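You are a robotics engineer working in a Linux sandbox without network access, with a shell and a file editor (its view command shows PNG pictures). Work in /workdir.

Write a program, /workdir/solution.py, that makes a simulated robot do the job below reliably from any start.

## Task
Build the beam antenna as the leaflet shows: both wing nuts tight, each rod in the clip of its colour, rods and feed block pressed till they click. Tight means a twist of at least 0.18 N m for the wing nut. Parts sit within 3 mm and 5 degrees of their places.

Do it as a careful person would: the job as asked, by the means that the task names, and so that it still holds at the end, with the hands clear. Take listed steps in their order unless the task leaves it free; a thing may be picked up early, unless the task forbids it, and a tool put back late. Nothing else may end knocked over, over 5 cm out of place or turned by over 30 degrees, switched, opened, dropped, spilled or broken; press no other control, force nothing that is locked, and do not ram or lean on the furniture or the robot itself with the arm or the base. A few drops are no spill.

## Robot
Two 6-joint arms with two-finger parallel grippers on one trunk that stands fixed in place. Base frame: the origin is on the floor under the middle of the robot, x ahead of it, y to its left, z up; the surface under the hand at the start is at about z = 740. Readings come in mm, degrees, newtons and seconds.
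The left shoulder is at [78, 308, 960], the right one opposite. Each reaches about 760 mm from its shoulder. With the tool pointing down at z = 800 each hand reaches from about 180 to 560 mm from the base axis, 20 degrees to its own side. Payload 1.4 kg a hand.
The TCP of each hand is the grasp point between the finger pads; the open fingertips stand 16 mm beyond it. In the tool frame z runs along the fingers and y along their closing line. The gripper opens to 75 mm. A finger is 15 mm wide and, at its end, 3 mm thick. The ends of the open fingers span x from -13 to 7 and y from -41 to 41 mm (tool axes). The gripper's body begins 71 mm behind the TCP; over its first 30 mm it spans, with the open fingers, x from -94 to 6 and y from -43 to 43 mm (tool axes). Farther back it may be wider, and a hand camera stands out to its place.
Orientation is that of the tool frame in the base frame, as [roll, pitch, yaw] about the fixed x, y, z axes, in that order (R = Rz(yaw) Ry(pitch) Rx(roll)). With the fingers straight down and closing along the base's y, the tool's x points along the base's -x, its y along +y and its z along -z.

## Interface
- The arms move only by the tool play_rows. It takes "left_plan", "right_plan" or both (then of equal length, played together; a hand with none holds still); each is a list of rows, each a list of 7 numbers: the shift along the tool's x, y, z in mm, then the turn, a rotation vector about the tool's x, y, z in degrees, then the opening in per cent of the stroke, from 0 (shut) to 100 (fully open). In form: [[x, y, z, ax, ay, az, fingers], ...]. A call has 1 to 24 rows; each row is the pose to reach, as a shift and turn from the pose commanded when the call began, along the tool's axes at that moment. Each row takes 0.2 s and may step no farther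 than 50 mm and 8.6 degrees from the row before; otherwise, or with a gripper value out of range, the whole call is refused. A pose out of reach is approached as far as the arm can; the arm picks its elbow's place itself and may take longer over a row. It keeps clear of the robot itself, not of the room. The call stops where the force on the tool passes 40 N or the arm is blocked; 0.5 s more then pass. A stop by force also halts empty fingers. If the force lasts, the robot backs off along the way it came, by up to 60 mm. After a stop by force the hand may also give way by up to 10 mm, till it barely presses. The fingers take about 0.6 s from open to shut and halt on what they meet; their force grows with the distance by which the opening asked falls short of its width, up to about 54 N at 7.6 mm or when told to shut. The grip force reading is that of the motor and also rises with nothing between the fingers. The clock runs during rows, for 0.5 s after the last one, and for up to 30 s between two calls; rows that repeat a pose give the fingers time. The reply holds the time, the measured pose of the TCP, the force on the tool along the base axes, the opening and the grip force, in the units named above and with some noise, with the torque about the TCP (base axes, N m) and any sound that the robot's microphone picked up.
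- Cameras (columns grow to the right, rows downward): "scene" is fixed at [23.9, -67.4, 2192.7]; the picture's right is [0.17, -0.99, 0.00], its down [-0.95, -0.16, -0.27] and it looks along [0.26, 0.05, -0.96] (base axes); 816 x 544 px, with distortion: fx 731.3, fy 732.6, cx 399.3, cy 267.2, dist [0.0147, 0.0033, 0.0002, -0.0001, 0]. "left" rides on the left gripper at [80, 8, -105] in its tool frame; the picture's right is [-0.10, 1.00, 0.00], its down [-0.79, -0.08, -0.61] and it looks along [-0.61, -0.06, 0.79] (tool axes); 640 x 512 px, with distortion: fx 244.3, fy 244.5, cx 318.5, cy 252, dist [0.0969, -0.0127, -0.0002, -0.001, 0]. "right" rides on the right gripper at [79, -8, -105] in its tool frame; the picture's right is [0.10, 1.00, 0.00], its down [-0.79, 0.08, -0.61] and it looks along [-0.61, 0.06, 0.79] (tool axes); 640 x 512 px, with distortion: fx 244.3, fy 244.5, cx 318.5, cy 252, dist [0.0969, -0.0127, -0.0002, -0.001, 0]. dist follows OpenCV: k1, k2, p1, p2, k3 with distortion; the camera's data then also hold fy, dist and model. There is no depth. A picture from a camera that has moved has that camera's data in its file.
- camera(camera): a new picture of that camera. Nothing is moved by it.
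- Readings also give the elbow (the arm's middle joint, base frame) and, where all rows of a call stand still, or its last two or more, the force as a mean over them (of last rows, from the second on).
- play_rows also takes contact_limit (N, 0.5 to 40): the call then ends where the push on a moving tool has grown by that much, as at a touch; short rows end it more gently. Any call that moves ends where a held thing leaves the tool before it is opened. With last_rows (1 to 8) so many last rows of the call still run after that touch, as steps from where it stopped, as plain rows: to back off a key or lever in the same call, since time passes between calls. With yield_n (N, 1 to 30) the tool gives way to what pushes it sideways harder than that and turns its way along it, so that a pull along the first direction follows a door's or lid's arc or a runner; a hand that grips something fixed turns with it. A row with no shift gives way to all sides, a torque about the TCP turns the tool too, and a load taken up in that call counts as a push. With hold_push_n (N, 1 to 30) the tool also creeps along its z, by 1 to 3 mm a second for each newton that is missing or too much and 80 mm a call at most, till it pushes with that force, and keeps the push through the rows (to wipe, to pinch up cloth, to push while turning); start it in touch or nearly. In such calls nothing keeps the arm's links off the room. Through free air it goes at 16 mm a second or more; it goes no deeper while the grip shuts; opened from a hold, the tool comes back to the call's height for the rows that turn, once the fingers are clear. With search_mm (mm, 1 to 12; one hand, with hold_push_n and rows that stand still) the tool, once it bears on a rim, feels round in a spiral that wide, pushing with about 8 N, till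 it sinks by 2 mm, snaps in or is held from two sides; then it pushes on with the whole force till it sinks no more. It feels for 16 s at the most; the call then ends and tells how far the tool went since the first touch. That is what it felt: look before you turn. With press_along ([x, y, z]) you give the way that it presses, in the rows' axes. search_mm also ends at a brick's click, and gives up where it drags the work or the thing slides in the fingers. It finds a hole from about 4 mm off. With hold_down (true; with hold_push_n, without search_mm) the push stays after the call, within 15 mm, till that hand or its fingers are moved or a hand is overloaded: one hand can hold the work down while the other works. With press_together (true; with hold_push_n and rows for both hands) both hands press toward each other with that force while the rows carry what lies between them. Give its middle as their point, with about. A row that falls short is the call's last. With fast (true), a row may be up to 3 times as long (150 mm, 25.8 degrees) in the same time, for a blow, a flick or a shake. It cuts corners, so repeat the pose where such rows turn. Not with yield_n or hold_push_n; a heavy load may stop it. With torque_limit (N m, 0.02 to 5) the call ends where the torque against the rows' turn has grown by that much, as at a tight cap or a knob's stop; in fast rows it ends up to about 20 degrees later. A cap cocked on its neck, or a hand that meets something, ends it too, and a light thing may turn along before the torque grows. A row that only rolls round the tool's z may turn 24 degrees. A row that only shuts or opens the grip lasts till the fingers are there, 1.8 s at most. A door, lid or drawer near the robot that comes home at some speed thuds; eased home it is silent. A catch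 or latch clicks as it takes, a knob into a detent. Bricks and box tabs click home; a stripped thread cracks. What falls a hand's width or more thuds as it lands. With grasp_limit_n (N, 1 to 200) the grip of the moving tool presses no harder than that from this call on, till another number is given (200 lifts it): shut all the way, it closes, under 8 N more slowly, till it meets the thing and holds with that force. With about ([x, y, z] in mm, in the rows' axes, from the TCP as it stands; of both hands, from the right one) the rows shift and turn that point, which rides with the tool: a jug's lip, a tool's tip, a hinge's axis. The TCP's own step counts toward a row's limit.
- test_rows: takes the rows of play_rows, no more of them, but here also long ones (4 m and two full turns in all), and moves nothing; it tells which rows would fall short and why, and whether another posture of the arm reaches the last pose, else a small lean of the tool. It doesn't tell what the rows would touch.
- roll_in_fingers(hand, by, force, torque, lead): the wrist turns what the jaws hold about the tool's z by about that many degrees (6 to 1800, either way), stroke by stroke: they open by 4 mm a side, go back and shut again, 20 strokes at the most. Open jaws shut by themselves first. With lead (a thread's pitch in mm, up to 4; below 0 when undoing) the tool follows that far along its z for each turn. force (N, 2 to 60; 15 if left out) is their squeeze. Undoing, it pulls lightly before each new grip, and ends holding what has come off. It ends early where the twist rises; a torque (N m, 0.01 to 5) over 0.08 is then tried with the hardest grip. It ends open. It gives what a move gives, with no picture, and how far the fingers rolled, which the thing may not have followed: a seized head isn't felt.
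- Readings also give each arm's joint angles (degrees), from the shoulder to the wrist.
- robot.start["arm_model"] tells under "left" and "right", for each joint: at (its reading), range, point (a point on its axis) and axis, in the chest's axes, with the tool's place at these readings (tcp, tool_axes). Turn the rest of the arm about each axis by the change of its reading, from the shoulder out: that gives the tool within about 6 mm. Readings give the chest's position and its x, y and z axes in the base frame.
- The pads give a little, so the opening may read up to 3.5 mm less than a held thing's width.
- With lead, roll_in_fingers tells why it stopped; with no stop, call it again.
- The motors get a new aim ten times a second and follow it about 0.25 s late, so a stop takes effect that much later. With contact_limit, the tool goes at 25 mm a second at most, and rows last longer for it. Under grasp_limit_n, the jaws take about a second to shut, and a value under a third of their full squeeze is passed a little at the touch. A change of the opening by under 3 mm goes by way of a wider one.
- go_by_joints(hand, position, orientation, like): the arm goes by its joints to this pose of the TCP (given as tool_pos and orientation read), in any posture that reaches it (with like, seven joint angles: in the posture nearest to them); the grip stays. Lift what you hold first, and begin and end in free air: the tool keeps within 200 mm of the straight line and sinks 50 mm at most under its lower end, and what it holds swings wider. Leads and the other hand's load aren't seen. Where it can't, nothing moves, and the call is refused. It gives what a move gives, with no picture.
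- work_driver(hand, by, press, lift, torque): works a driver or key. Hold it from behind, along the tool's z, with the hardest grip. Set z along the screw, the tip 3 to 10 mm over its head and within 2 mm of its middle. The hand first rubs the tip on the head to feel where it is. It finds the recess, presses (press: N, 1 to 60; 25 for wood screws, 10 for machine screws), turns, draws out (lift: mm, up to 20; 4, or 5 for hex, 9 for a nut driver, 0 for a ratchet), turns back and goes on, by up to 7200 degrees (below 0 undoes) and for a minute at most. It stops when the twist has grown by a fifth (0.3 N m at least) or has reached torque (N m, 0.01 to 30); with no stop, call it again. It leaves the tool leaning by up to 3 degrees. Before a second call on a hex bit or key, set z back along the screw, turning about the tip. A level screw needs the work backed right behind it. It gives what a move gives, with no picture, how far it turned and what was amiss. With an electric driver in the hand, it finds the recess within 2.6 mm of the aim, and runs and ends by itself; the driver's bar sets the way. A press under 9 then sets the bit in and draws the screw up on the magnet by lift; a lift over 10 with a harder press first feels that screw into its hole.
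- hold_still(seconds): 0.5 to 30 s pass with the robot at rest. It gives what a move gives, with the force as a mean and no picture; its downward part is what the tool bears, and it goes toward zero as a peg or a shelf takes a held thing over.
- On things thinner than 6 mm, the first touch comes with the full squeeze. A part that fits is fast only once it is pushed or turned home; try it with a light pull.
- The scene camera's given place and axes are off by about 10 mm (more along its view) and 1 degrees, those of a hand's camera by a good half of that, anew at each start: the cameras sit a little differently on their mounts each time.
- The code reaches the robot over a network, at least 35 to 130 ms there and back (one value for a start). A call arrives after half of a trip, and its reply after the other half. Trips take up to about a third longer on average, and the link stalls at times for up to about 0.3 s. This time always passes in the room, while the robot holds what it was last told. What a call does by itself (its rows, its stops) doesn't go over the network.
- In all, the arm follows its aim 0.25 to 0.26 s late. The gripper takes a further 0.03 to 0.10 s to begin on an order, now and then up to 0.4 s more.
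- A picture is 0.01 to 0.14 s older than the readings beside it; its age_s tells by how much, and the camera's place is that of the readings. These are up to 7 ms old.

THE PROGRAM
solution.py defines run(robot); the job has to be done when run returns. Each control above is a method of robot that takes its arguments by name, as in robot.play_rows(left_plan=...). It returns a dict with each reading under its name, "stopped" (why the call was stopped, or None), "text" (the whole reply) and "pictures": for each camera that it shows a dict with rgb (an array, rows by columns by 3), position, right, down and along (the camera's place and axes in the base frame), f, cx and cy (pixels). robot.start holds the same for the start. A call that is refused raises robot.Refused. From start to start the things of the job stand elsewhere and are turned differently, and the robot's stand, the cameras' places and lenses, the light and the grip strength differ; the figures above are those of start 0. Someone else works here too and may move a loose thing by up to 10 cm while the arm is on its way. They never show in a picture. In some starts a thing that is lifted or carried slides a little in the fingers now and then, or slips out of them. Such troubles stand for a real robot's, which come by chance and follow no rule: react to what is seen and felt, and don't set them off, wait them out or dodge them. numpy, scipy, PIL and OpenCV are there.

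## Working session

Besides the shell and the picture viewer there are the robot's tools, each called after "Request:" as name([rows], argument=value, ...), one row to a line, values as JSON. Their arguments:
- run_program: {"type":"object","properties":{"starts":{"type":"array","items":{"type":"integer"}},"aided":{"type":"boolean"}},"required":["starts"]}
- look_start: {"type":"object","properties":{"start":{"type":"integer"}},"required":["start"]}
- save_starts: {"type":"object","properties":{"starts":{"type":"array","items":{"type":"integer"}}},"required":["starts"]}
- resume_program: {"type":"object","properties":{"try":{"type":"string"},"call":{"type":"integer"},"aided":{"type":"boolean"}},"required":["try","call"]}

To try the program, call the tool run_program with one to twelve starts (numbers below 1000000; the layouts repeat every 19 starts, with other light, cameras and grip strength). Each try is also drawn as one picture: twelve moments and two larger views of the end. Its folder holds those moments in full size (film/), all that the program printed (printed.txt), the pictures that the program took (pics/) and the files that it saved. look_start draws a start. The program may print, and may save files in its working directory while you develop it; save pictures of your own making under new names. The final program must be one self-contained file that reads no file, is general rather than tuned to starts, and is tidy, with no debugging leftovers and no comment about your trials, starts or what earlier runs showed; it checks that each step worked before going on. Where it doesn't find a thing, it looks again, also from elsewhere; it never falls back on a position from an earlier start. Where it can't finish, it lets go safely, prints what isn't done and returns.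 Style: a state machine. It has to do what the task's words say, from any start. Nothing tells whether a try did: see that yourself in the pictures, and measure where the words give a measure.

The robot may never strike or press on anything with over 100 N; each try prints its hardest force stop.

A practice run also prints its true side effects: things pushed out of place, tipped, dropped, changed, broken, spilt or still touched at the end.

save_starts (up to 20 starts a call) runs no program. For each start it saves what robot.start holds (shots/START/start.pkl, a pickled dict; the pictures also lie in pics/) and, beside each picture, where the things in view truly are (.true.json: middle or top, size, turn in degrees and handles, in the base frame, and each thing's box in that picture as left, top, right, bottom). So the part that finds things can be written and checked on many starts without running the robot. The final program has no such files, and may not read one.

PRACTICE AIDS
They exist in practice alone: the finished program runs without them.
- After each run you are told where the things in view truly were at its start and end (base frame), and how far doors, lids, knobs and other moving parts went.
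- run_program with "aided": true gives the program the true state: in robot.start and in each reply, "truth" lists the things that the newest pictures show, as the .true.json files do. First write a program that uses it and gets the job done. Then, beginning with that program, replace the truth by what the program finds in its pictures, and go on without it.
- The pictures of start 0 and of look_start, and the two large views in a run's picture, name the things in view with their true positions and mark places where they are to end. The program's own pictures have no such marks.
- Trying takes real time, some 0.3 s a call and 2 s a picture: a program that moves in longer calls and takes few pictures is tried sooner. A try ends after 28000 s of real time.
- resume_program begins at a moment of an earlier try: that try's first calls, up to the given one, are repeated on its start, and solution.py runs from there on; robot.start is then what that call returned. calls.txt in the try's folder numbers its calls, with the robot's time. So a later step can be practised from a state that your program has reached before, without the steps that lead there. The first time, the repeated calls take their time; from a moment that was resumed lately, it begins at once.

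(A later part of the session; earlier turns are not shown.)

```bash
cd /workdir; ls; wc -l src/*.py
```

```text
build.py
dev
out
pics
runs
shots
solution.py
src
start0
stub.py
v
   101 src/a_geometry.py
   155 src/b_shapes.py
   211 src/c_views.py
   147 src/d_things.py
   184 src/e_chain.py
   181 src/f_board.py
   372 src/f_parts.py
   354 src/g_arm.py
   392 src/h_route.py
   716 src/i_job.py
  2813 total
```

```bash
cd /workdir; cat src/a_geometry.py src/b_shapes.py src/c_views.py
```

```text
"""Builds the beam antenna of the leaflet with a two-armed robot.

Lengths are in mm and angles in degrees; a pose is a 4 x 4 matrix in the base frame.
"""
import collections
import copy
import dataclasses
import enum
import functools
import itertools

import cv2
import numpy as np
from scipy.ndimage import gaussian_filter
from scipy.spatial import ConvexHull, cKDTree
from scipy.spatial.transform import Rotation

cv2.setNumThreads(1)

# ---------------------------------------------------------------------------- poses

X, Y, Z = np.eye(3)
DOWN = np.diag([-1.0, 1, -1, 1])


def unit(v):
    return v / np.maximum(np.linalg.norm(v, axis=-1, keepdims=True), 1e-9)


def norm(v):
    return float(np.linalg.norm(v))


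def cross(a, b):
    return a[..., [1, 2, 0]] * b[..., [2, 0, 1]] - a[..., [2, 0, 1]] * b[..., [1, 2, 0]]


def turn(vector, about=None):
    """The turn by a rotation vector, about the origin or a point."""
    T = np.eye(4)
    T[:3, :3] = cv2.Rodrigues(np.radians(np.array(vector, float)))[0]
    if about is not None:
        T[:3, 3] = about - T[:3, :3] @ about
    return T


def shift(*v):
    T = np.eye(4)
    T[:3, 3] = v if len(v) == 3 else v[0]
    return T


def frame(x, z, origin=(0, 0, 0)):
    """The pose with this z axis and an x axis as near to x as it can be."""
    z = unit(np.array(z, float))
    y = unit(cross(z, np.array(x, float)))
    T = shift(origin)
    T[:3, :3] = np.column_stack([cross(y, z), y, z])
    return T


def inverse(T):
    out = np.eye(4)
    out[:3, :3] = T[:3, :3].T
    out[:3, 3] = -T[:3, :3].T @ T[:3, 3]
    return out


def carry(T, points):
    return np.asarray(points, float) @ T[:3, :3].T + T[:3, 3]


def rotvec(T):
    return np.degrees(Rotation.from_matrix(T[:3, :3]).as_rotvec())


def angle(a, b):
    return float(np.degrees(np.arccos(np.clip(unit(a) @ unit(b), -1, 1))))


def heading(v):
    return float(np.degrees(np.arctan2(v[1], v[0])))


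def difference(A, B):
    """The shift and the turn (base axes) that take pose B to pose A."""
    return np.r_[A[:3, 3] - B[:3, 3], rotvec(A @ inverse(B))]


def nudge(T, step):
    """Pose T shifted and turned about its own origin: the reverse of difference."""
    return shift(step[:3]) @ turn(step[3:], T[:3, 3]) @ T


def blend(A, B, share):
    return nudge(A, share * difference(B, A))


def ease(share):
    share = np.clip(share, 0, 1)
    return share * share * (3 - 2 * share)
# ---------------------------------------------------------------------------- shapes

SHARP, ROUND_LEFT, ROUND_RIGHT = range(3)


class Shape:
    """A rigid thing made of convex solids, with points sampled along its edges and over its surface."""

    def __init__(self, spacing=2.0):
        self.spacing = spacing
        self.rows, self.solids, self.corners, self.clouds = [], [], [], []

    def edge(self, a, b, n1, n2, radius=0.0, kind=SHARP, count=None):
        a, b = np.array(a, float), np.array(b, float)
        count = count or max(1, round(norm(b - a) / self.spacing))
        for share in (np.arange(count) + 0.5) / count:
            self.rows.append(np.r_[a + share * (b - a), unit(b - a), n1, n2, radius, kind])

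    def solid(self, corners):
        corners = np.array(corners, float)
        planes = np.unique(ConvexHull(corners).equations.round(6), axis=0)
        self.solids.append(planes)
        self.corners.append(corners)
        if np.ptp(corners, axis=0).prod() < 1e6:
            ticks = [np.linspace(a, b, int((b - a) / 2.5) + 2) for a, b in zip(corners.min(0), corners.max(0))]
            grid = np.stack(np.meshgrid(*ticks), -1).reshape(-1, 3)
            heights = grid @ planes[:, :3].T + planes[:, 3]
            height, nearest = heights.max(1), planes[heights.argmax(1), :3]
            self.clouds.append((grid - height[:, None] * nearest)[abs(height) < 1.1])

    def box(self, low, high, radius=0.0, edges=True, foot=True):
        span = np.array([low, high], float)
        inner = span + [[radius], [-radius]]
        for k in range(3 if edges else 0):
            i, j = (k + 1) % 3, (k + 2) % 3
            for si, sj in itertools.product((0, 1), repeat=2):
                ends = inner.copy()
                ends[:, i], ends[:, j] = inner[si, i], inner[sj, j]
                n1, n2 = np.eye(3)[i] * (2 * si - 1), np.eye(3)[j] * (2 * sj - 1)
                if foot or min(n1[2], n2[2]) >= 0:
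                    self.edge(*ends, n1, n2, radius)
        self.solid(list(itertools.product(*((span + inner) / 2).T)))

    def socket(self, middle, outer, inner, low, high):
        """Four walls round an upright rectangular hole."""
        at = np.array([*middle, 0.0])
        for k, side in itertools.product((0, 1), (-1, 1)):
            out, along = np.eye(3)[k] * side, np.eye(3)[1 - k]
            for half, n in ((outer, out), (inner, -out)):
                mid = at + out * half[k] + Z * high
                self.edge(mid - along * half[1 - k], mid + along * half[1 - k], n, Z)
            mid = at + out * outer[k] + Z * low
            self.edge(mid - along * outer[1 - k], mid + along * outer[1 - k], out, -Z)
            across = along * side * (1 - 2 * k)
            post = at + out * outer[k] + across * outer[1 - k]
            self.edge(post + Z * low, post + Z * high, out, across)
            self.solid([at + out * depth + along * outer[1 - k] * s + Z * z
                        for depth in (inner[k], outer[k]) for s in (-1, 1) for z in (low, high)])

    def circle(self, middle, axis, radius, hole=False):
        T = frame(X if abs(axis[0]) < 0.9 else Y, axis)
        count = max(10, round(2 * np.pi * radius / self.spacing))
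        for t in np.arange(count) * 2 * np.pi / count:
            out = T[:3, :2] @ [np.cos(t), np.sin(t)]
            point, along = middle + radius * out, cross(axis, out)
            self.edge(point - along, point + along, -out if hole else out, axis, count=1)

    def cylinder(self, a, b, radius, rims=(True, True), count=None):
        a, b = np.array(a, float), np.array(b, float)
        axis = unit(b - a)
        for kind in (ROUND_LEFT, ROUND_RIGHT):
            self.edge(a, b, axis, axis, radius, kind, count)
        for end, out, shown in zip((a, b), (-axis, axis), rims):
            if shown:
                self.circle(end, out, radius)
        T = frame(X if abs(axis[0]) < 0.9 else Y, axis)
        ring = [radius * T[:3, :2] @ [np.cos(t), np.sin(t)] for t in np.arange(8) * np.pi / 4]
        self.solid([end + r for end in (a, b) for r in ring])

    def plate(self, outline, half, shown):
        """A convex outline in the x-z plane, thick along y; shown lists the sides that are edges."""
        points = np.array([[x, 0, z] for x, z in outline], float)
        sides = [(points[i], points[(i + 1) % len(points)]) for i in range(len(points))]
        normals = [unit(cross(b - a, Y)) for a, b in sides]
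        normals = [n * np.sign(n @ (a - points.mean(0))) for n, (a, _) in zip(normals, sides)]
        for i in shown:
            a, b = sides[i]
            for s in (-1, 1):
                self.edge(a + s * half * Y, b + s * half * Y, normals[i], s * Y)
            if (i + 1) % len(points) in shown:
                self.edge(b - half * Y, b + half * Y, normals[i], normals[(i + 1) % len(points)])
        self.solid([p + s * half * Y for p in points for s in (-1, 1)])

    def add(self, other, pose):
        back = pose[:3, :3].T
        self.rows += list(np.c_[carry(pose, other.point), other.along @ back, other.n1 @ back, other.n2 @ back,
                                other.radius, other.kind])
        self.solids += [np.c_[p[:, :3] @ back, p[:, 3] - p[:, :3] @ back @ pose[:3, 3]] for p in other.solids]
        self.corners += [carry(pose, corners) for corners in other.corners]
        self.clouds.append(carry(pose, other.cloud))

    def done(self):
        rows = np.array(self.rows)
        self.point, self.along, self.n1, self.n2 = (rows[:, i:i + 3] for i in (0, 3, 6, 9))
        self.radius, self.kind = rows[:, 12], rows[:, 13]
        self.planes = np.vstack(self.solids)
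        self.first = np.cumsum([0] + [len(s) for s in self.solids[:-1]])
        self.hull, self.cloud = np.vstack(self.corners), np.vstack([np.zeros((0, 3)), *self.clouds])
        self.middle = (self.hull.min(0) + self.hull.max(0)) / 2
        return self

    def within(self, k):
        """Which surface points belong to this one of the solids."""
        return (self.cloud @ self.solids[k][:, :3].T + self.solids[k][:, 3]).max(1) < 0.5

    def contains(self, points, depth=1.0):
        """Which points lie well inside this shape."""
        heights = points @ self.planes[:, :3].T + self.planes[:, 3]
        return (np.maximum.reduceat(heights, self.first, axis=1) < -depth).any(1)

    def outline(self, eye):
        """Where the edge samples show from the eye, and which of them make an edge in its picture."""
        sight = self.point - eye
        front1, front2 = (sight * self.n1).sum(1) < 0, (sight * self.n2).sum(1) < 0
        aside, out = unit(cross(self.along, sight)), unit(self.n1 + self.n2)
        curved = self.kind >= ROUND_LEFT
        side = np.where(curved, np.where(self.kind == ROUND_LEFT, 1, -1), np.sign((aside * out).sum(1)))
        rim = curved | (front1 != front2)
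        points = self.point + self.radius[:, None] * np.where(rim[:, None], aside * side[:, None], out)
        return points, rim | (front1 & (self.radius < 1))

    def hides(self, eye, points, depth=0.35):
        """Which points lie behind or inside this shape, seen from the eye."""
        normals = self.planes[:, :3].astype(np.float32)
        start = (normals @ eye + self.planes[:, 3] + depth).astype(np.float32)
        rate = (points - eye).astype(np.float32) @ normals.T
        rate[np.abs(rate) < 1e-6] = 1e-6
        meet = -start / rate
        enter = np.maximum.reduceat(np.where(rate < 0, meet, 0), self.first, axis=1)
        leave = np.minimum.reduceat(np.where(rate > 0, meet, 1), self.first, axis=1)
        return (enter < leave).any(1)


def thinned(points, spacing):
    """The means of the points in each cell of a grid."""
    cells = np.unique(np.floor(points / spacing).astype(int), axis=0, return_inverse=True)[1].ravel()
    return np.column_stack([np.bincount(cells, column) for column in points.T]) / np.bincount(cells)[:, None]


def joined(items):
    """One shape made of several, each with its pose."""
    whole = Shape()
    for shape, pose in items:
        whole.add(shape, pose)
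    return whole.done()
# ---------------------------------------------------------------------------- pictures


def grown(mask, by):
    return cv2.dilate(mask.astype(np.uint8), np.ones((2 * by + 1,) * 2, np.uint8)) > 0


class View:
    """One picture with its lens and the best known pose of its camera."""

    def __init__(self, picture):
        self.rgb = np.ascontiguousarray(picture["rgb"], np.uint8)
        self.lens = np.array([[picture["f"], 0, picture["cx"]],
                              [0, picture.get("fy", picture["f"]), picture["cy"]], [0, 0, 1]])
        self.dist = np.array(picture.get("dist", [0] * 5), float)
        self.pose = frame(picture["right"], picture["along"], picture["position"])
        self.blind = np.zeros(self.rgb.shape[:2], bool)
        self.tones, self.odd = cv2.GaussianBlur(self.rgb, (0, 0), 0.6), None

    def pixels(self, points):
        local = (points - self.pose[:3, 3]) @ self.pose[:3, :3]
        depth = np.maximum(local[..., 2], 1e-3)
        x, y = local[..., 0] / depth, local[..., 1] / depth
        k1, k2, p1, p2, k3 = self.dist
        r2 = np.minimum(x * x + y * y, 3.0)
        scale = 1 + r2 * (k1 + r2 * (k2 + r2 * k3))
        u = x * scale + p2 * r2 + 2 * x * np.clip(p1 * y + p2 * x, -0.01, 0.01)
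        v = y * scale + p1 * r2 + 2 * y * np.clip(p1 * y + p2 * x, -0.01, 0.01)
        return np.clip(np.stack([u, v], -1) * self.lens[[0, 1], [0, 1]] + self.lens[:2, 2], -9000, 9000)

    def rays(self, pixels):
        flat = cv2.undistortPoints(np.array(pixels, float).reshape(-1, 1, 2), self.lens, self.dist)[:, 0]
        return unit(np.c_[flat, np.ones(len(flat))]) @ self.pose[:3, :3].T

    def on_level(self, pixels, z):
        rays = self.rays(pixels)
        return self.pose[:3, 3] + rays * ((z - self.pose[2, 3]) / np.minimum(rays[:, 2:], -1e-3))

    def shows(self, pixels, margin=3):
        high, wide = self.blind.shape
        u, v = np.rint(pixels).astype(int).T
        inside = (u >= margin) & (u < wide - margin) & (v >= margin) & (v < high - margin)
        return inside & ~self.blind[v.clip(0, high - 1), u.clip(0, wide - 1)]

    def sample(self, image, pixels):
        grid = pixels.astype(np.float32).reshape(len(pixels), -1, 2)
        values = cv2.remap(image, grid, None, cv2.INTER_LINEAR, borderMode=cv2.BORDER_REPLICATE)
        return values.reshape(*pixels.shape[:-1], -1).astype(np.float32)

    def covered(self, things, margin):
        """The pixels that these shapes cover, the mat aside."""
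        mask = np.zeros(self.blind.shape, np.uint8)
        for shape, pose in things:
            for corners in shape.corners:
                points = carry(pose, corners)
                if np.ptp(corners, axis=0).prod() < 2e6 and (points[:, 2] < self.pose[2, 3]).any():
                    cv2.fillConvexPoly(mask, cv2.convexHull(np.rint(self.pixels(points)).astype(np.int32)), 1)
        return grown(mask, margin)

    def visible(self, shape, pose, others=(), most=None):
        """The indices of a shape's edge samples that this picture should show."""
        eye = carry(inverse(pose), self.pose[:3, 3])
        local, facing = shape.outline(eye)
        points = carry(pose, local)
        index = np.flatnonzero(facing & self.shows(self.pixels(points)))
        if most and len(index) > most:
            nearness = np.cumsum(1 / np.linalg.norm(local[index] - eye, axis=1) ** 2)
            index = index[np.unique(np.searchsorted(nearness, np.linspace(0, nearness[-1], most, endpoint=False)))]
        for other, place in ((shape, pose), *others):
            if len(index):
                back = inverse(place)
                index = index[~other.hides(carry(back, self.pose[:3, 3]), carry(back, points[index]))]
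        return index

    def edges(self, shape, pose, index, reach):
        """Looks across these edge samples for steps in the picture.

        Gives their points, the pixels that each moves across its edge per mm, and the offsets and
        strengths of the steps nearby.
        """
        points = carry(pose, shape.outline(carry(inverse(pose), self.pose[:3, 3]))[0][index])
        pixel = self.pixels(points)
        slopes = (self.pixels(points[:, None] + 0.1 * np.eye(3)) - pixel[:, None]) / 0.1
        along = unit(np.einsum("nk,nki->ni", shape.along[index] @ pose[:3, :3].T, slopes))
        across = along[:, ::-1] * [1, -1]
        steps = np.arange(-reach - 1, reach + 1.1, 0.5)
        grid = (pixel[:, None, None] + steps[:, None, None] * across[:, None, None]
                + np.array([-1.0, 0, 1])[:, None] * along[:, None, None])
        profile = self.sample(self.tones, grid).mean(2)
        change = profile[:, 2:] - profile[:, :-2]
        grey = change.mean(2)
        size = np.sqrt(grey ** 2 + 3 * ((change - grey[..., None]) ** 2).sum(2))
        before, middle, after = size[:, :-2], size[:, 1:-1], size[:, 2:]
        peak = (middle >= before) & (middle > after)
        offset = steps[2:-2] + 0.25 * (after - before) / np.maximum(2 * middle - before - after, 1e-6)
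        contrast = middle / (profile[:, 2:-2].mean(2) + 30)
        strength = np.where(peak, contrast ** 3 / (contrast ** 3 + 0.055 ** 3), 0)
        best = np.argsort(-strength * np.exp(-0.5 * (steps[2:-2] / reach) ** 2), axis=1)[:, :4]
        pick = lambda a: np.take_along_axis(a, best, 1)
        return points, np.einsum("nki,ni->nk", slopes, across), pick(offset).clip(-99, 99), pick(strength)


def exposure(shape, pose, eye, others):
    """The share of a shape's surface that none of the other things hides from the eye."""
    points = carry(pose, thinned(shape.cloud, 5))
    hidden = [other.hides(carry(inverse(place), eye), carry(inverse(place), points)) for other, place in others]
    return 1 - np.any(hidden, axis=0).mean()


def match(offsets, strengths, expected, width):
    """The step that each edge sample most likely belongs to, and how far that can be trusted."""
    likely = strengths * np.exp(-0.5 * ((offsets - expected[:, None]) / width) ** 2)
    total = likely.sum(1)
    return (likely * offsets).sum(1) / (total + 1e-9), total / (total + 0.25)


def best_start(J, offsets, strengths, mean, covariance):
    """The likely step that brings most edge samples onto steps in the pictures, by a random search."""
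    random, root = np.random.default_rng(0), np.linalg.cholesky(covariance)
    tried, slopes = np.zeros((1, len(mean))), (J @ root).astype(np.float32)
    offsets, strengths = (offsets - (J @ mean)[:, None]).astype(np.float32), strengths.astype(np.float32)
    for scatter, count, width in ((1, 300, 1.6), (0.4, 160, 1.2), (0.15, 100, 0.9)):
        tried = tried[np.arange(count) % len(tried)] + scatter * random.standard_normal((count, len(mean)))
        expected = tried.astype(np.float32) @ slopes.T
        score = np.max([strength / (1 + ((offset - expected) / width) ** 4)
                        for offset, strength in zip(offsets.T, strengths.T)], axis=0).mean(1)
        tried = tried[np.argsort(0.002 * (tried ** 2).sum(1) - score)[:8]]
    return mean + root @ tried[0]


def fit_together(shapes, poses, priors, views, covariance, pivot, reaches, others, most):
    """Moves shapes till their edges lie on those of the pictures.

    The covariance tells how far off the prior poses may be, each by a shift and a turn about the pivot.
    Gives the poses, for each shape how well each edge sample was found, and the information matrix of the match.
    """
    stiffness, count = np.linalg.inv(covariance), len(shapes)
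    levers = [shift(carry(inverse(prior), pivot)) for prior in priors]
    for reach in reaches:
        rows = []
        for k, (shape, pose) in enumerate(zip(shapes, poses)):
            rest = [*others, *(item for j, item in enumerate(zip(shapes, poses)) if j != k)]
            for view in views:
                if len(index := view.visible(shape, pose, rest, most)):
                    points, slopes, offsets, strengths = view.edges(shape, pose, index, reach)
                    J = np.zeros((len(index), count, 6))
                    J[:, k] = np.c_[slopes, np.radians(cross(points - (pose @ levers[k])[:3, 3], slopes))]
                    rows.append((J.reshape(len(index), -1), offsets, strengths, np.full(len(index), k)))
        if sum(len(row[0]) for row in rows) < 8:
            return poses, [np.zeros(1)] * count, np.zeros_like(stiffness)
        J, offsets, strengths, owner = (np.concatenate(column) for column in zip(*rows))
        away = np.concatenate([difference(pose @ lever, prior @ lever)
                               for pose, prior, lever in zip(poses, priors, levers)])
        step, widest = np.zeros(6 * count), reach / 2
        if count == 1 and reach == reaches[0] >= 10:
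            step, widest = best_start(J, offsets, strengths, -away, covariance), 1.5
        for width in np.geomspace(widest, max(0.6, 0.4 * widest), 6):
            target, trust = match(offsets, strengths, J @ step, width)
            weight = trust / (1 + width ** 2)
            information = J.T @ (J * weight[:, None])
            step = np.linalg.solve(information + stiffness, J.T @ (weight * target) - stiffness @ away)
        poses = [nudge(pose @ lever, part) @ inverse(lever)
                 for pose, lever, part in zip(poses, levers, step.reshape(-1, 6))]
    found = (strengths * np.exp(-0.5 * ((offsets - (J @ step)[:, None]) / 0.8) ** 2)).max(1)
    return poses, [found[owner == k] for k in range(count)], information


def fit(shape, pose, views, doubt, reaches=(6, 3, 2), others=(), prior=None, most=None, pivot=None):
    """Fits one shape; doubt is a covariance or six standard deviations, about the pivot or the shape's middle.

    Gives the pose, the share of its edges that were found, and the information matrix.
    """
    prior = pose if prior is None else prior
    pivot = carry(prior, shape.middle) if pivot is None else pivot
    covariance = doubt if np.ndim(doubt) == 2 else np.diag(np.square(doubt))
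    poses, found, information = fit_together([shape], [pose], [prior], views, covariance, pivot, reaches, others, most)
    return poses[0], float(found[0].sum() / (len(found[0]) + 10)), information


def lever_matrix(offset):
    """Takes a small shift and turn about one point to the same move about a point at this offset from it."""
    M = np.eye(6)
    M[:3, 3:] = np.radians(cross(np.eye(3), offset)).T
    return M


def spread(*deviations, axes=None):
    """The covariance of a shift and a turn with these standard deviations along and about the axes of a pose."""
    R = np.kron(np.eye(2), np.eye(3) if axes is None else axes[:3, :3])
    return R @ np.diag(np.square(deviations)) @ R.T


def refine(shape, pose, view, doubt, others=(), start=None):
    """Improves a pose by one more picture, whose edges count for less than if their errors were independent.

    Gives the pose, the share of edges found, and the doubt that remains about the shape's middle.
    """
    lever = lever_matrix(carry(pose, shape.middle) - view.pose[:3, 3])
    doubt = doubt + lever @ view.doubt @ lever.T
    start = pose if start is None else start
    pose, found, information = fit(shape, start, [view], doubt / 6, (5, 3, 2), others, pose, 260)
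    return pose, found, np.linalg.inv(np.linalg.inv(doubt) + information / 6)


def search(shape, pose, view, doubt, others=(), starts=1):
    """The best of some fits that begin at a pose and at random round it, and the share of edges found."""
    steps = np.random.default_rng(0).multivariate_normal(np.zeros(6), doubt, starts) * (np.arange(starts) > 0)[:, None]
    middle = shift(shape.middle)
    guesses = (nudge(pose @ middle, step) @ inverse(middle) for step in steps)
    return max((fit(shape, guess, [view], doubt, (12, 6, 3, 2), others, pose, 200)[:2] for guess in guesses),
               key=lambda result: result[1])
```

```bash
cd /workdir; cat src/d_things.py src/e_chain.py
```

```text
# ---------------------------------------------------------------------------- the kit and the hand

TABLE, MAT, BOOM_TOP, STUD_TOP = 740.0, 752.0, 785.7, 797.2
MAT_LOW, MAT_HIGH = np.array([-195.0, -430.0]), np.array([145.0, 430.0])
STUDS = (218.0, 160.0)
CLIPS = {"black": 116, "white": 64, "brown": 22, "red": -22, "orange": -68, "yellow": -116, "green": -166, "blue": -218}
LENGTHS = {"black": 176, "white": 164, "brown": 154, "red": 150, "orange": 146, "yellow": 142, "green": 138,
           "blue": 134}
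HOLDERS = list(itertools.product((-130, -60, 10, 80), (-338, 338)))
STROKE = 75.0


def board_shape():
    """The work board with its cradle, holders, rails and pegs."""
    shape = Shape(2.5)
    for side in (-1, 1):
        for y in (189, 0, -191):
            shape.box((side * 16.3 - 5.4, y - 9, MAT), (side * 16.3 + 5.4, y + 9, 777.5), 0.8)
        shape.box((-14.6, side * 240.45 - 3.05, MAT), (14.6, side * 240.45 + 3.05, 777.1), 0.8)
    for place in HOLDERS:
        shape.socket(place, (11.15, 12.1), (6.8, 7.8), MAT, 763.5)
    shape.socket((-143, -140), (11.2, 9.2), (6.8, 4.7), MAT, 763.6)
    for y in (158, 122):
        shape.box((-165, y - 5, MAT), (-121, y + 5, 765.3), 0.8)
    for y in (35, -40):
        shape.cylinder((-143, y, MAT), (-143, y, 759.8), 2.2, (False, True))
    shape.spacing = 8
    shape.box([*MAT_LOW, TABLE], [*MAT_HIGH, MAT], foot=False)
    return shape.done()


def boom_shape():
    shape = Shape(2.5)
    shape.box((-9.6, -234.3, 765.7), (9.6, 234.3, BOOM_TOP))
    for y in CLIPS.values():
        shape.socket((0, y), (10.15, 9.2), (7.05, 6.0), BOOM_TOP, 794.3)
        shape.box((-10.15, y - 9.2, 771.8), (10.15, y + 9.2, BOOM_TOP), edges=False)
        for side in (-1, 1):
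            shape.edge((side * 10.15, y - 9.2, 771.8), (side * 10.15, y + 9.2, 771.8), side * X, -Z)
            for end in (-1, 1):
                corner = np.array([side * 10.15, y + end * 9.2, 0])
                shape.edge(corner + 771.8 * Z, corner + BOOM_TOP * Z, side * X, end * Y)
    for y in STUDS:
        shape.cylinder((0, y, BOOM_TOP), (0, y, STUD_TOP), 2.6, (False, True))
    return shape.done()


def rod_shape(colour):
    """A rod along y, on its plug."""
    shape = Shape(1.5)
    shape.box((-10, -14, 8), (10, 14, 23.8), 1.2)
    shape.box((-5.9, -6.9, 0), (5.9, 6.9, 8.5))
    if colour == "white":
        shape.socket((0, 0), (6.9, 8.95), (5.2, 7.2), 23.8, 31.8)
    shape.spacing = 3
    for side in (-1, 1):
        shape.cylinder((0, side * 14, 15.8), (0, side * LENGTHS[colour] / 2, 15.8), 3, (False, True))
    return shape.done()


def feed_shape():
    shape = Shape(1.5)
    shape.box((-10, -15, 7), (10, 15, 23), 1.5)
    shape.box((-4, -6, 0), (4, 6, 7.5))
    shape.cylinder((0, 0, 23), (0, 0, 30.6), 3.2, (False, True))
    return shape.done()


def nut_shape():
    """A wing nut with its wings along x."""
    shape = Shape(1.0)
    shape.cylinder((0, 0, 0), (0, 0, 9.1), 6)
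    shape.circle(9.1 * Z, Z, 3, hole=True)
    shape.circle(0 * Z, -Z, 3, hole=True)
    wing = [(5, 1.45), (9.6, 4.05), (15.9, 11.3), (15.6, 19.1), (10.8, 19.7), (5, 9.05)]
    for side in (-1, 1):
        shape.plate([(side * x, z) for x, z in wing], 1.3, range(5))
    return shape.done()


def bracket_shape():
    """The mast bracket with its holes along x."""
    shape = Shape(2.0)
    shape.box((-42, -17.9, 0), (42, 17.9, 4.2))
    for x in (-29, 29):
        shape.circle(np.array([x, 0, 4.2]), Z, 3.7, hole=True)
        shape.circle(np.array([x, 0, 0]), -Z, 3.7, hole=True)
    shape.box((-7.3, -17, 2.5), (7.3, 17, 12), 1.5, foot=False)
    shape.spacing = 4
    for x in (-4.9, -3.3, -0.8, 0.8, 3.3, 4.9):
        shape.edge((x, -15, 12.3), (x, 15, 12.3), Z, Z)
    return shape.done()


# Cross-sections of a finger: z, front and back x, and inner and outer y from its pad.
FINGER = [(16, 5.7, -3.8, 0, 2.75), (8, 6.2, -11.2, 0, 4.15), (-2, 6, -20.7, 0.3, 5.6), (-20, 7.3, -34.7, 1.1, 9.8),
          (-38, 6.5, -44, 2.4, 18.7), (-55, 6.5, -75, 3, 24.5), (-71, 6, -94, 3, 24.5)]


def finger_rings(opening, side):
    return [np.array([(x, side * (opening / 2 + y), z)
                      for x, y in ((front, outer), (front, inner), (back, inner), (back, inner + 2))])
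            for z, front, back, inner, outer in FINGER]


@functools.lru_cache(maxsize=64)
def hand_shape(opening):
    """The fingers and the gripper's body, in the tool frame."""
    shape = Shape(1.5)
    for side in (-1, 1):
        rings = finger_rings(opening, side)
        shape.edge(rings[0][0], rings[0][1], X, Z, count=2)
        shape.edge(rings[0][1], rings[0][2], -side * Y, Z)
        for k, (a, b) in enumerate(zip(rings, rings[1:])):
            if k < 4:
                shape.edge(a[0], b[0], X, unit(side * Y + 0.5 * Z - 0.3 * X))
                shape.edge(a[1], b[1], X, -side * Y)
                shape.edge(a[2], b[2], -X, -side * Y)
            shape.solid(np.vstack([a, b]))
    shape.box((-94, -50, -105), (8, 50, -54), edges=False)
    shape.box((-80, -38, -170), (-5, 38, -100), edges=False)
    return shape.done()


@functools.lru_cache(maxsize=64)
def hand_balls(opening):
    """Balls (x, y, z, radius) that cover the hand, with more to spare the farther they are from the fingertips."""
    balls, table = [], np.array(FINGER, float)[::-1]
    for z in (14.7, 12, 9, 5.5, 1.5, -3, -8.5, -15, -23, -32, -42, -53, -65):
        front, back, inner, outer = (np.interp(z, table[:, 0], column) for column in table[:, 1:].T)
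        for share in np.linspace(0, 1, int((front - back) / (3 + 0.11 * (16 - z))) + 1):
            half = np.interp(share, (0, 1), ((outer - inner) / 2, 1.2))
            x = np.interp(share, (0, 1), (front - (outer - inner) / 2, back + 1.2))
            balls += [(x, side * (opening / 2 + inner + half), z, half + 0.05 * (16 - z)) for side in (-1, 1)]
    balls += [(x, y, -83, 15) for x in (-84, -64, -44, -24, -4) for y in (-33, -16, 0, 16, 33)]
    balls += [(0, y, -62, 11) for y in (-36, -18, 0, 18, 36)]
    balls += [(85, y, -112, 15) for y in (-8, 8)] + [(x, 0, -115, 11) for x in (5, 20, 35, 50, 65)]
    balls += [(-44, 0, z, radius) for z, radius in ((-115, 38), (-150, 42), (-190, 48), (-230, 48))]
    return np.array(balls)


BOARD, BOOM = board_shape(), boom_shape()
FIXTURE = joined([(BOARD, np.eye(4)), (BOOM, np.eye(4))])
SHAPES = {**{colour: rod_shape(colour) for colour in CLIPS}, "feed": feed_shape(), "nut": nut_shape(),
          "bracket": bracket_shape()}


# ---------------------------------------------------------------------------- arm geometry


def wrap(degrees):
    return (degrees + 180) % 360 - 180


class Chain:
    """The joints of one arm as its readings describe them, in the robot's base frame."""

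    # Points of the hand, and how far the robot keeps each from its cross beam and from the shoulder.
    OUTLINE = np.array([(0, -38, 12, 1), (0, 38, 12, 1), (84, 0, -119, 1), (-40, -13, -69, 1), (-40, 13, -69, 1),
                        (-45, 0, -167, 1)])
    BERTHS = np.array([36, 36, 52, 96, 96, 73])

    def __init__(self, model, chest):
        used = [i for i, (low, high) in enumerate(model["range"]) if high > low]
        self.used, self.at, self.limits = used, np.array(model["at"])[used], np.array(model["range"])[used]
        self.points, self.axes = np.array(model["point"])[used] + chest, unit(np.array(model["axis"])[used])
        self.home = frame(model["tool_axes"][0], model["tool_axes"][2], np.array(model["tcp"]) + chest)
        self.wrist = self.points[5] + self.axes[5] * ((self.points[4] - self.points[5]) @ self.axes[5])

    def forward(self, joints):
        """For rows of joint angles: the tool's poses, and each joint's axis and a point on it."""
        turns = np.radians(np.atleast_2d(joints) - self.at)
        T = np.tile(np.eye(4), (len(turns), 1, 1))
        axes, points = [], []
        for axis, point, t in zip(self.axes, self.points, turns.T):
            axes.append(T[:, :3, :3] @ axis)
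            points.append(T[:, :3, :3] @ point + T[:, :3, 3])
            K = cross(np.eye(3), axis)
            step = np.tile(np.eye(4), (len(turns), 1, 1))
            step[:, :3, :3] += np.sin(t)[:, None, None] * K + (1 - np.cos(t))[:, None, None] * (K @ K)
            step[:, :3, 3] = point - step[:, :3, :3] @ point
            T = T @ step
        return T @ self.home, np.stack(axes, 1), np.stack(points, 1)

    def solve(self, poses):
        """The elbow-up joint angles for rows of poses. Out of reach, the elbow's angle falls below its range."""
        def flat(v, radial):
            return (v * radial).sum(-1) + 1j * v[..., 2]

        normal, base = self.axes[1], self.points[0]
        ahead = cross(normal, Z)
        shoulder, elbow, hinge, wrist = (flat(p - base, ahead) for p in (*self.points[1:4], self.wrist))
        upper, fore, link, along = elbow - shoulder, hinge - elbow, wrist - hinge, self.home[:3, 2]
        goal = poses[:, :3, :3] @ carry(inverse(self.home), self.wrist) + poses[:, :3, 3] - base
        radial = unit(goal * [1, 1, 0])
        pitch = np.exp(1j * np.angle(flat(poses[:, :3, 2], radial) / flat(along, ahead)))
        span = flat(goal, radial) - link * pitch - shoulder
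        cosine = (abs(span) ** 2 - abs(upper) ** 2 - abs(fore) ** 2) / (2 * abs(upper * fore))
        bend = np.angle(fore / upper) + np.arccos(cosine.clip(-1, 1))
        lift = -np.angle(span / (upper + fore * np.exp(-1j * bend)))
        swing = np.angle((radial[:, 0] + 1j * radial[:, 1]) / (ahead[0] + 1j * ahead[1])) * self.axes[0, 2]
        lean = np.arcsin((poses[:, :3, 2] * cross(Z, radial)).sum(1).clip(-1, 1)) - np.arcsin(along @ normal)
        pin = flat(self.axes[4], ahead) * pitch
        pin = np.einsum("nij,ni->nj", poses[:, :3, :3], pin.real[:, None] * radial + pin.imag[:, None] * Z)
        roll = np.radians(heading(self.axes[4] @ self.home[:3, :3])) - np.arctan2(pin[:, 1], pin[:, 0])
        joints = wrap(self.at + np.degrees(np.column_stack([
            swing, lift, bend, -np.angle(pitch) - lift - bend, lean * np.sign(cross(self.axes[4], along) @ normal),
            roll * np.sign(self.axes[5] @ along)])))
        joints[:, 2] -= 200 * np.maximum(cosine - 1, 0)
        return joints

    def room(self, joints):
        """How many degrees each posture has left to a limit, to a stretched elbow or to the robot's own body."""
        low, high = self.limits.T
        room = np.minimum(joints - np.maximum(low, [-180, -180, 30, -180, 15, -180]),
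                          np.minimum(high, [180, 180, 180, 180, 165, 180]) - joints).min(-1)
        tools = self.forward(joints[room > -6])[0]
        x, y, z = tools[:, :3].transpose(1, 0, 2) @ self.OUTLINE.T - self.points[0][:, None, None]
        gaps = np.minimum(np.hypot(np.maximum(x - 80, 0), np.maximum(z + 77, 0)), np.hypot(x, y) - 37) - self.BERTHS
        room[room > -6] = np.minimum(room[room > -6], gaps.min(1) / 2 - 2)
        return room

    def weights(self, joints):
        """Roughly the torque that gravity puts on each joint, in N m."""
        tool, axes, points = self.forward(joints)
        hand = tool[:, :3, :3] @ [-44, 0, -120] + tool[:, :3, 3]
        torque = np.zeros((len(tool), 6))
        for weight, place, count in ((7.8, points[:, 2], 2), (8.8, points[:, 3], 3), (8.8, hand, 6)):
            torque[:, :count] += (axes * cross(place[:, None] - points, -weight * Z)).sum(2)[:, :count] / 1000
        return torque


def differences(A, B):
    turns = Rotation.from_matrix(A[:, :3, :3] @ B[:, :3, :3].transpose(0, 2, 1)).as_rotvec()
    return np.c_[A[:, :3, 3] - B[:, :3, 3], np.degrees(turns)]


class Calibration:
    """Where a hand and its camera truly are on the bench, learnt from the pictures.

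    The unknowns, six each: the arm's stand; each joint's offset, sag, backlash and scale; the camera's mount.
    """

    DOUBT = np.r_[25, 25, 12, 1.2, 1.2, 2.5, [2] * 6, 0.1, 0.3, 0.3, 0.7, 0.7, 0.7, [0.06] * 6, [1] * 6,
                  5, 4, 6, 0.6, 0.6, 0.6]
    USUAL = np.r_[[0] * 18, -0.17, -0.03, -0.03, -0.03, -0.06, -0.03, [0] * 12]
    GRAIN = np.diag([0.15, 0.15, 0.15, 0.04, 0.04, 0.04]) ** 2

    def __init__(self, chain, stand, mount):
        self.chain, self.given_stand, self.given_mount = chain, stand @ shift(chain.points[0]), mount
        self.values, self.covariance = self.USUAL.copy(), np.diag(self.DOUBT ** 2)
        self.sights, self.glances = [], []

    @property
    def stand(self):
        return nudge(self.given_stand, self.values[:6]) @ shift(-self.chain.points[0])

    @property
    def mount(self):
        return nudge(self.given_mount, self.values[30:])

    @property
    def usual_errors(self):
        return self.errors(np.array([0, 60, 80, 40, 90, 0.0]), 0)[0]

    def terms(self, joints, slack):
        joints = np.atleast_2d(joints)
        return np.stack([np.ones_like(joints), self.chain.weights(joints), np.clip(slack / 0.2, -1, 1) + 0 * joints,
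                         (joints - [0, 40, 90, 40, 90, 0]) / 100], 1)

    def errors(self, joints, slack):
        return (self.terms(joints, slack) * self.values[6:30].reshape(4, 6)).sum(1)

    def tools(self, joints, slack=0.0):
        return self.stand @ self.chain.forward(joints + self.errors(joints, slack))[0]

    def joints(self, poses, slack=0.0):
        """The readings at which the tool truly has these poses."""
        true = self.chain.solve(inverse(self.stand) @ poses)
        return true - self.errors(true - self.errors(true, slack), slack)

    def cameras(self, joints, slack):
        """The camera's poses, and how they change with the unknowns."""
        stand, terms = self.stand, self.terms(joints, slack)
        tool, axes, points = self.chain.forward(joints + (terms * self.values[6:30].reshape(4, 6)).sum(1))
        tool, axes, points = stand @ tool, axes @ stand[:3, :3].T, carry(stand, points)
        camera = tool @ self.mount
        eye = camera[:, None, :3, 3]
        J = np.zeros((len(camera), 36, 6))
        J[:, :6] = np.eye(6)
        J[:, 3:6, :3] = np.radians(cross(np.eye(3), eye - points[:, :1]))
        turns = np.concatenate([np.radians(cross(axes, eye - points)), axes], 2)
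        J[:, 6:30] = (terms[..., None] * turns[:, None]).reshape(-1, 24, 6)
        J[:, 30:33, :3] = J[:, 33:, 3:] = tool[:, :3, :3].transpose(0, 2, 1)
        return camera, J.transpose(0, 2, 1)

    def expect(self, joints, slack):
        camera, J = self.cameras(joints, slack)
        return camera[0], J[0] @ self.covariance @ J[0].T + 6 * self.GRAIN

    def trust(self, information):
        return information @ np.linalg.inv(2 * np.eye(6) + self.GRAIN @ information)

    def add_sight(self, joints, slack, camera, information):
        """A picture of the board put the camera at this pose on the bench."""
        self.sights.append((joints, slack, camera, self.trust(information)))
        self.update()

    def add_glance(self, mount, information):
        """A picture of the fingers put the camera at this pose in the tool frame."""
        self.glances.append((mount, self.trust(information) / (1 + len(self.glances) / 4)))
        self.update()

    def update(self):
        for _ in range(3):
            H = np.diag(1 / self.DOUBT ** 2)
            pull = H @ (self.USUAL - self.values)
            rows = [(difference(mount, self.mount), np.eye(36)[30:], W) for mount, W in self.glances]
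            if self.sights:
                joints, slack, seen, trust = (np.array(part) for part in zip(*self.sights))
                camera, J = self.cameras(joints, slack)
                rows += zip(differences(seen, camera), J, trust)
            for off, J, W in rows:
                misfit = off @ np.linalg.solve(np.eye(6) + W @ J @ self.covariance @ J.T, W) @ off
                W = W / (1 + misfit / 25)
                H, pull = H + J.T @ W @ J, pull + J.T @ W @ off
            covariance = np.linalg.inv(H)
            self.values = self.values + covariance @ pull
        self.covariance = covariance
```

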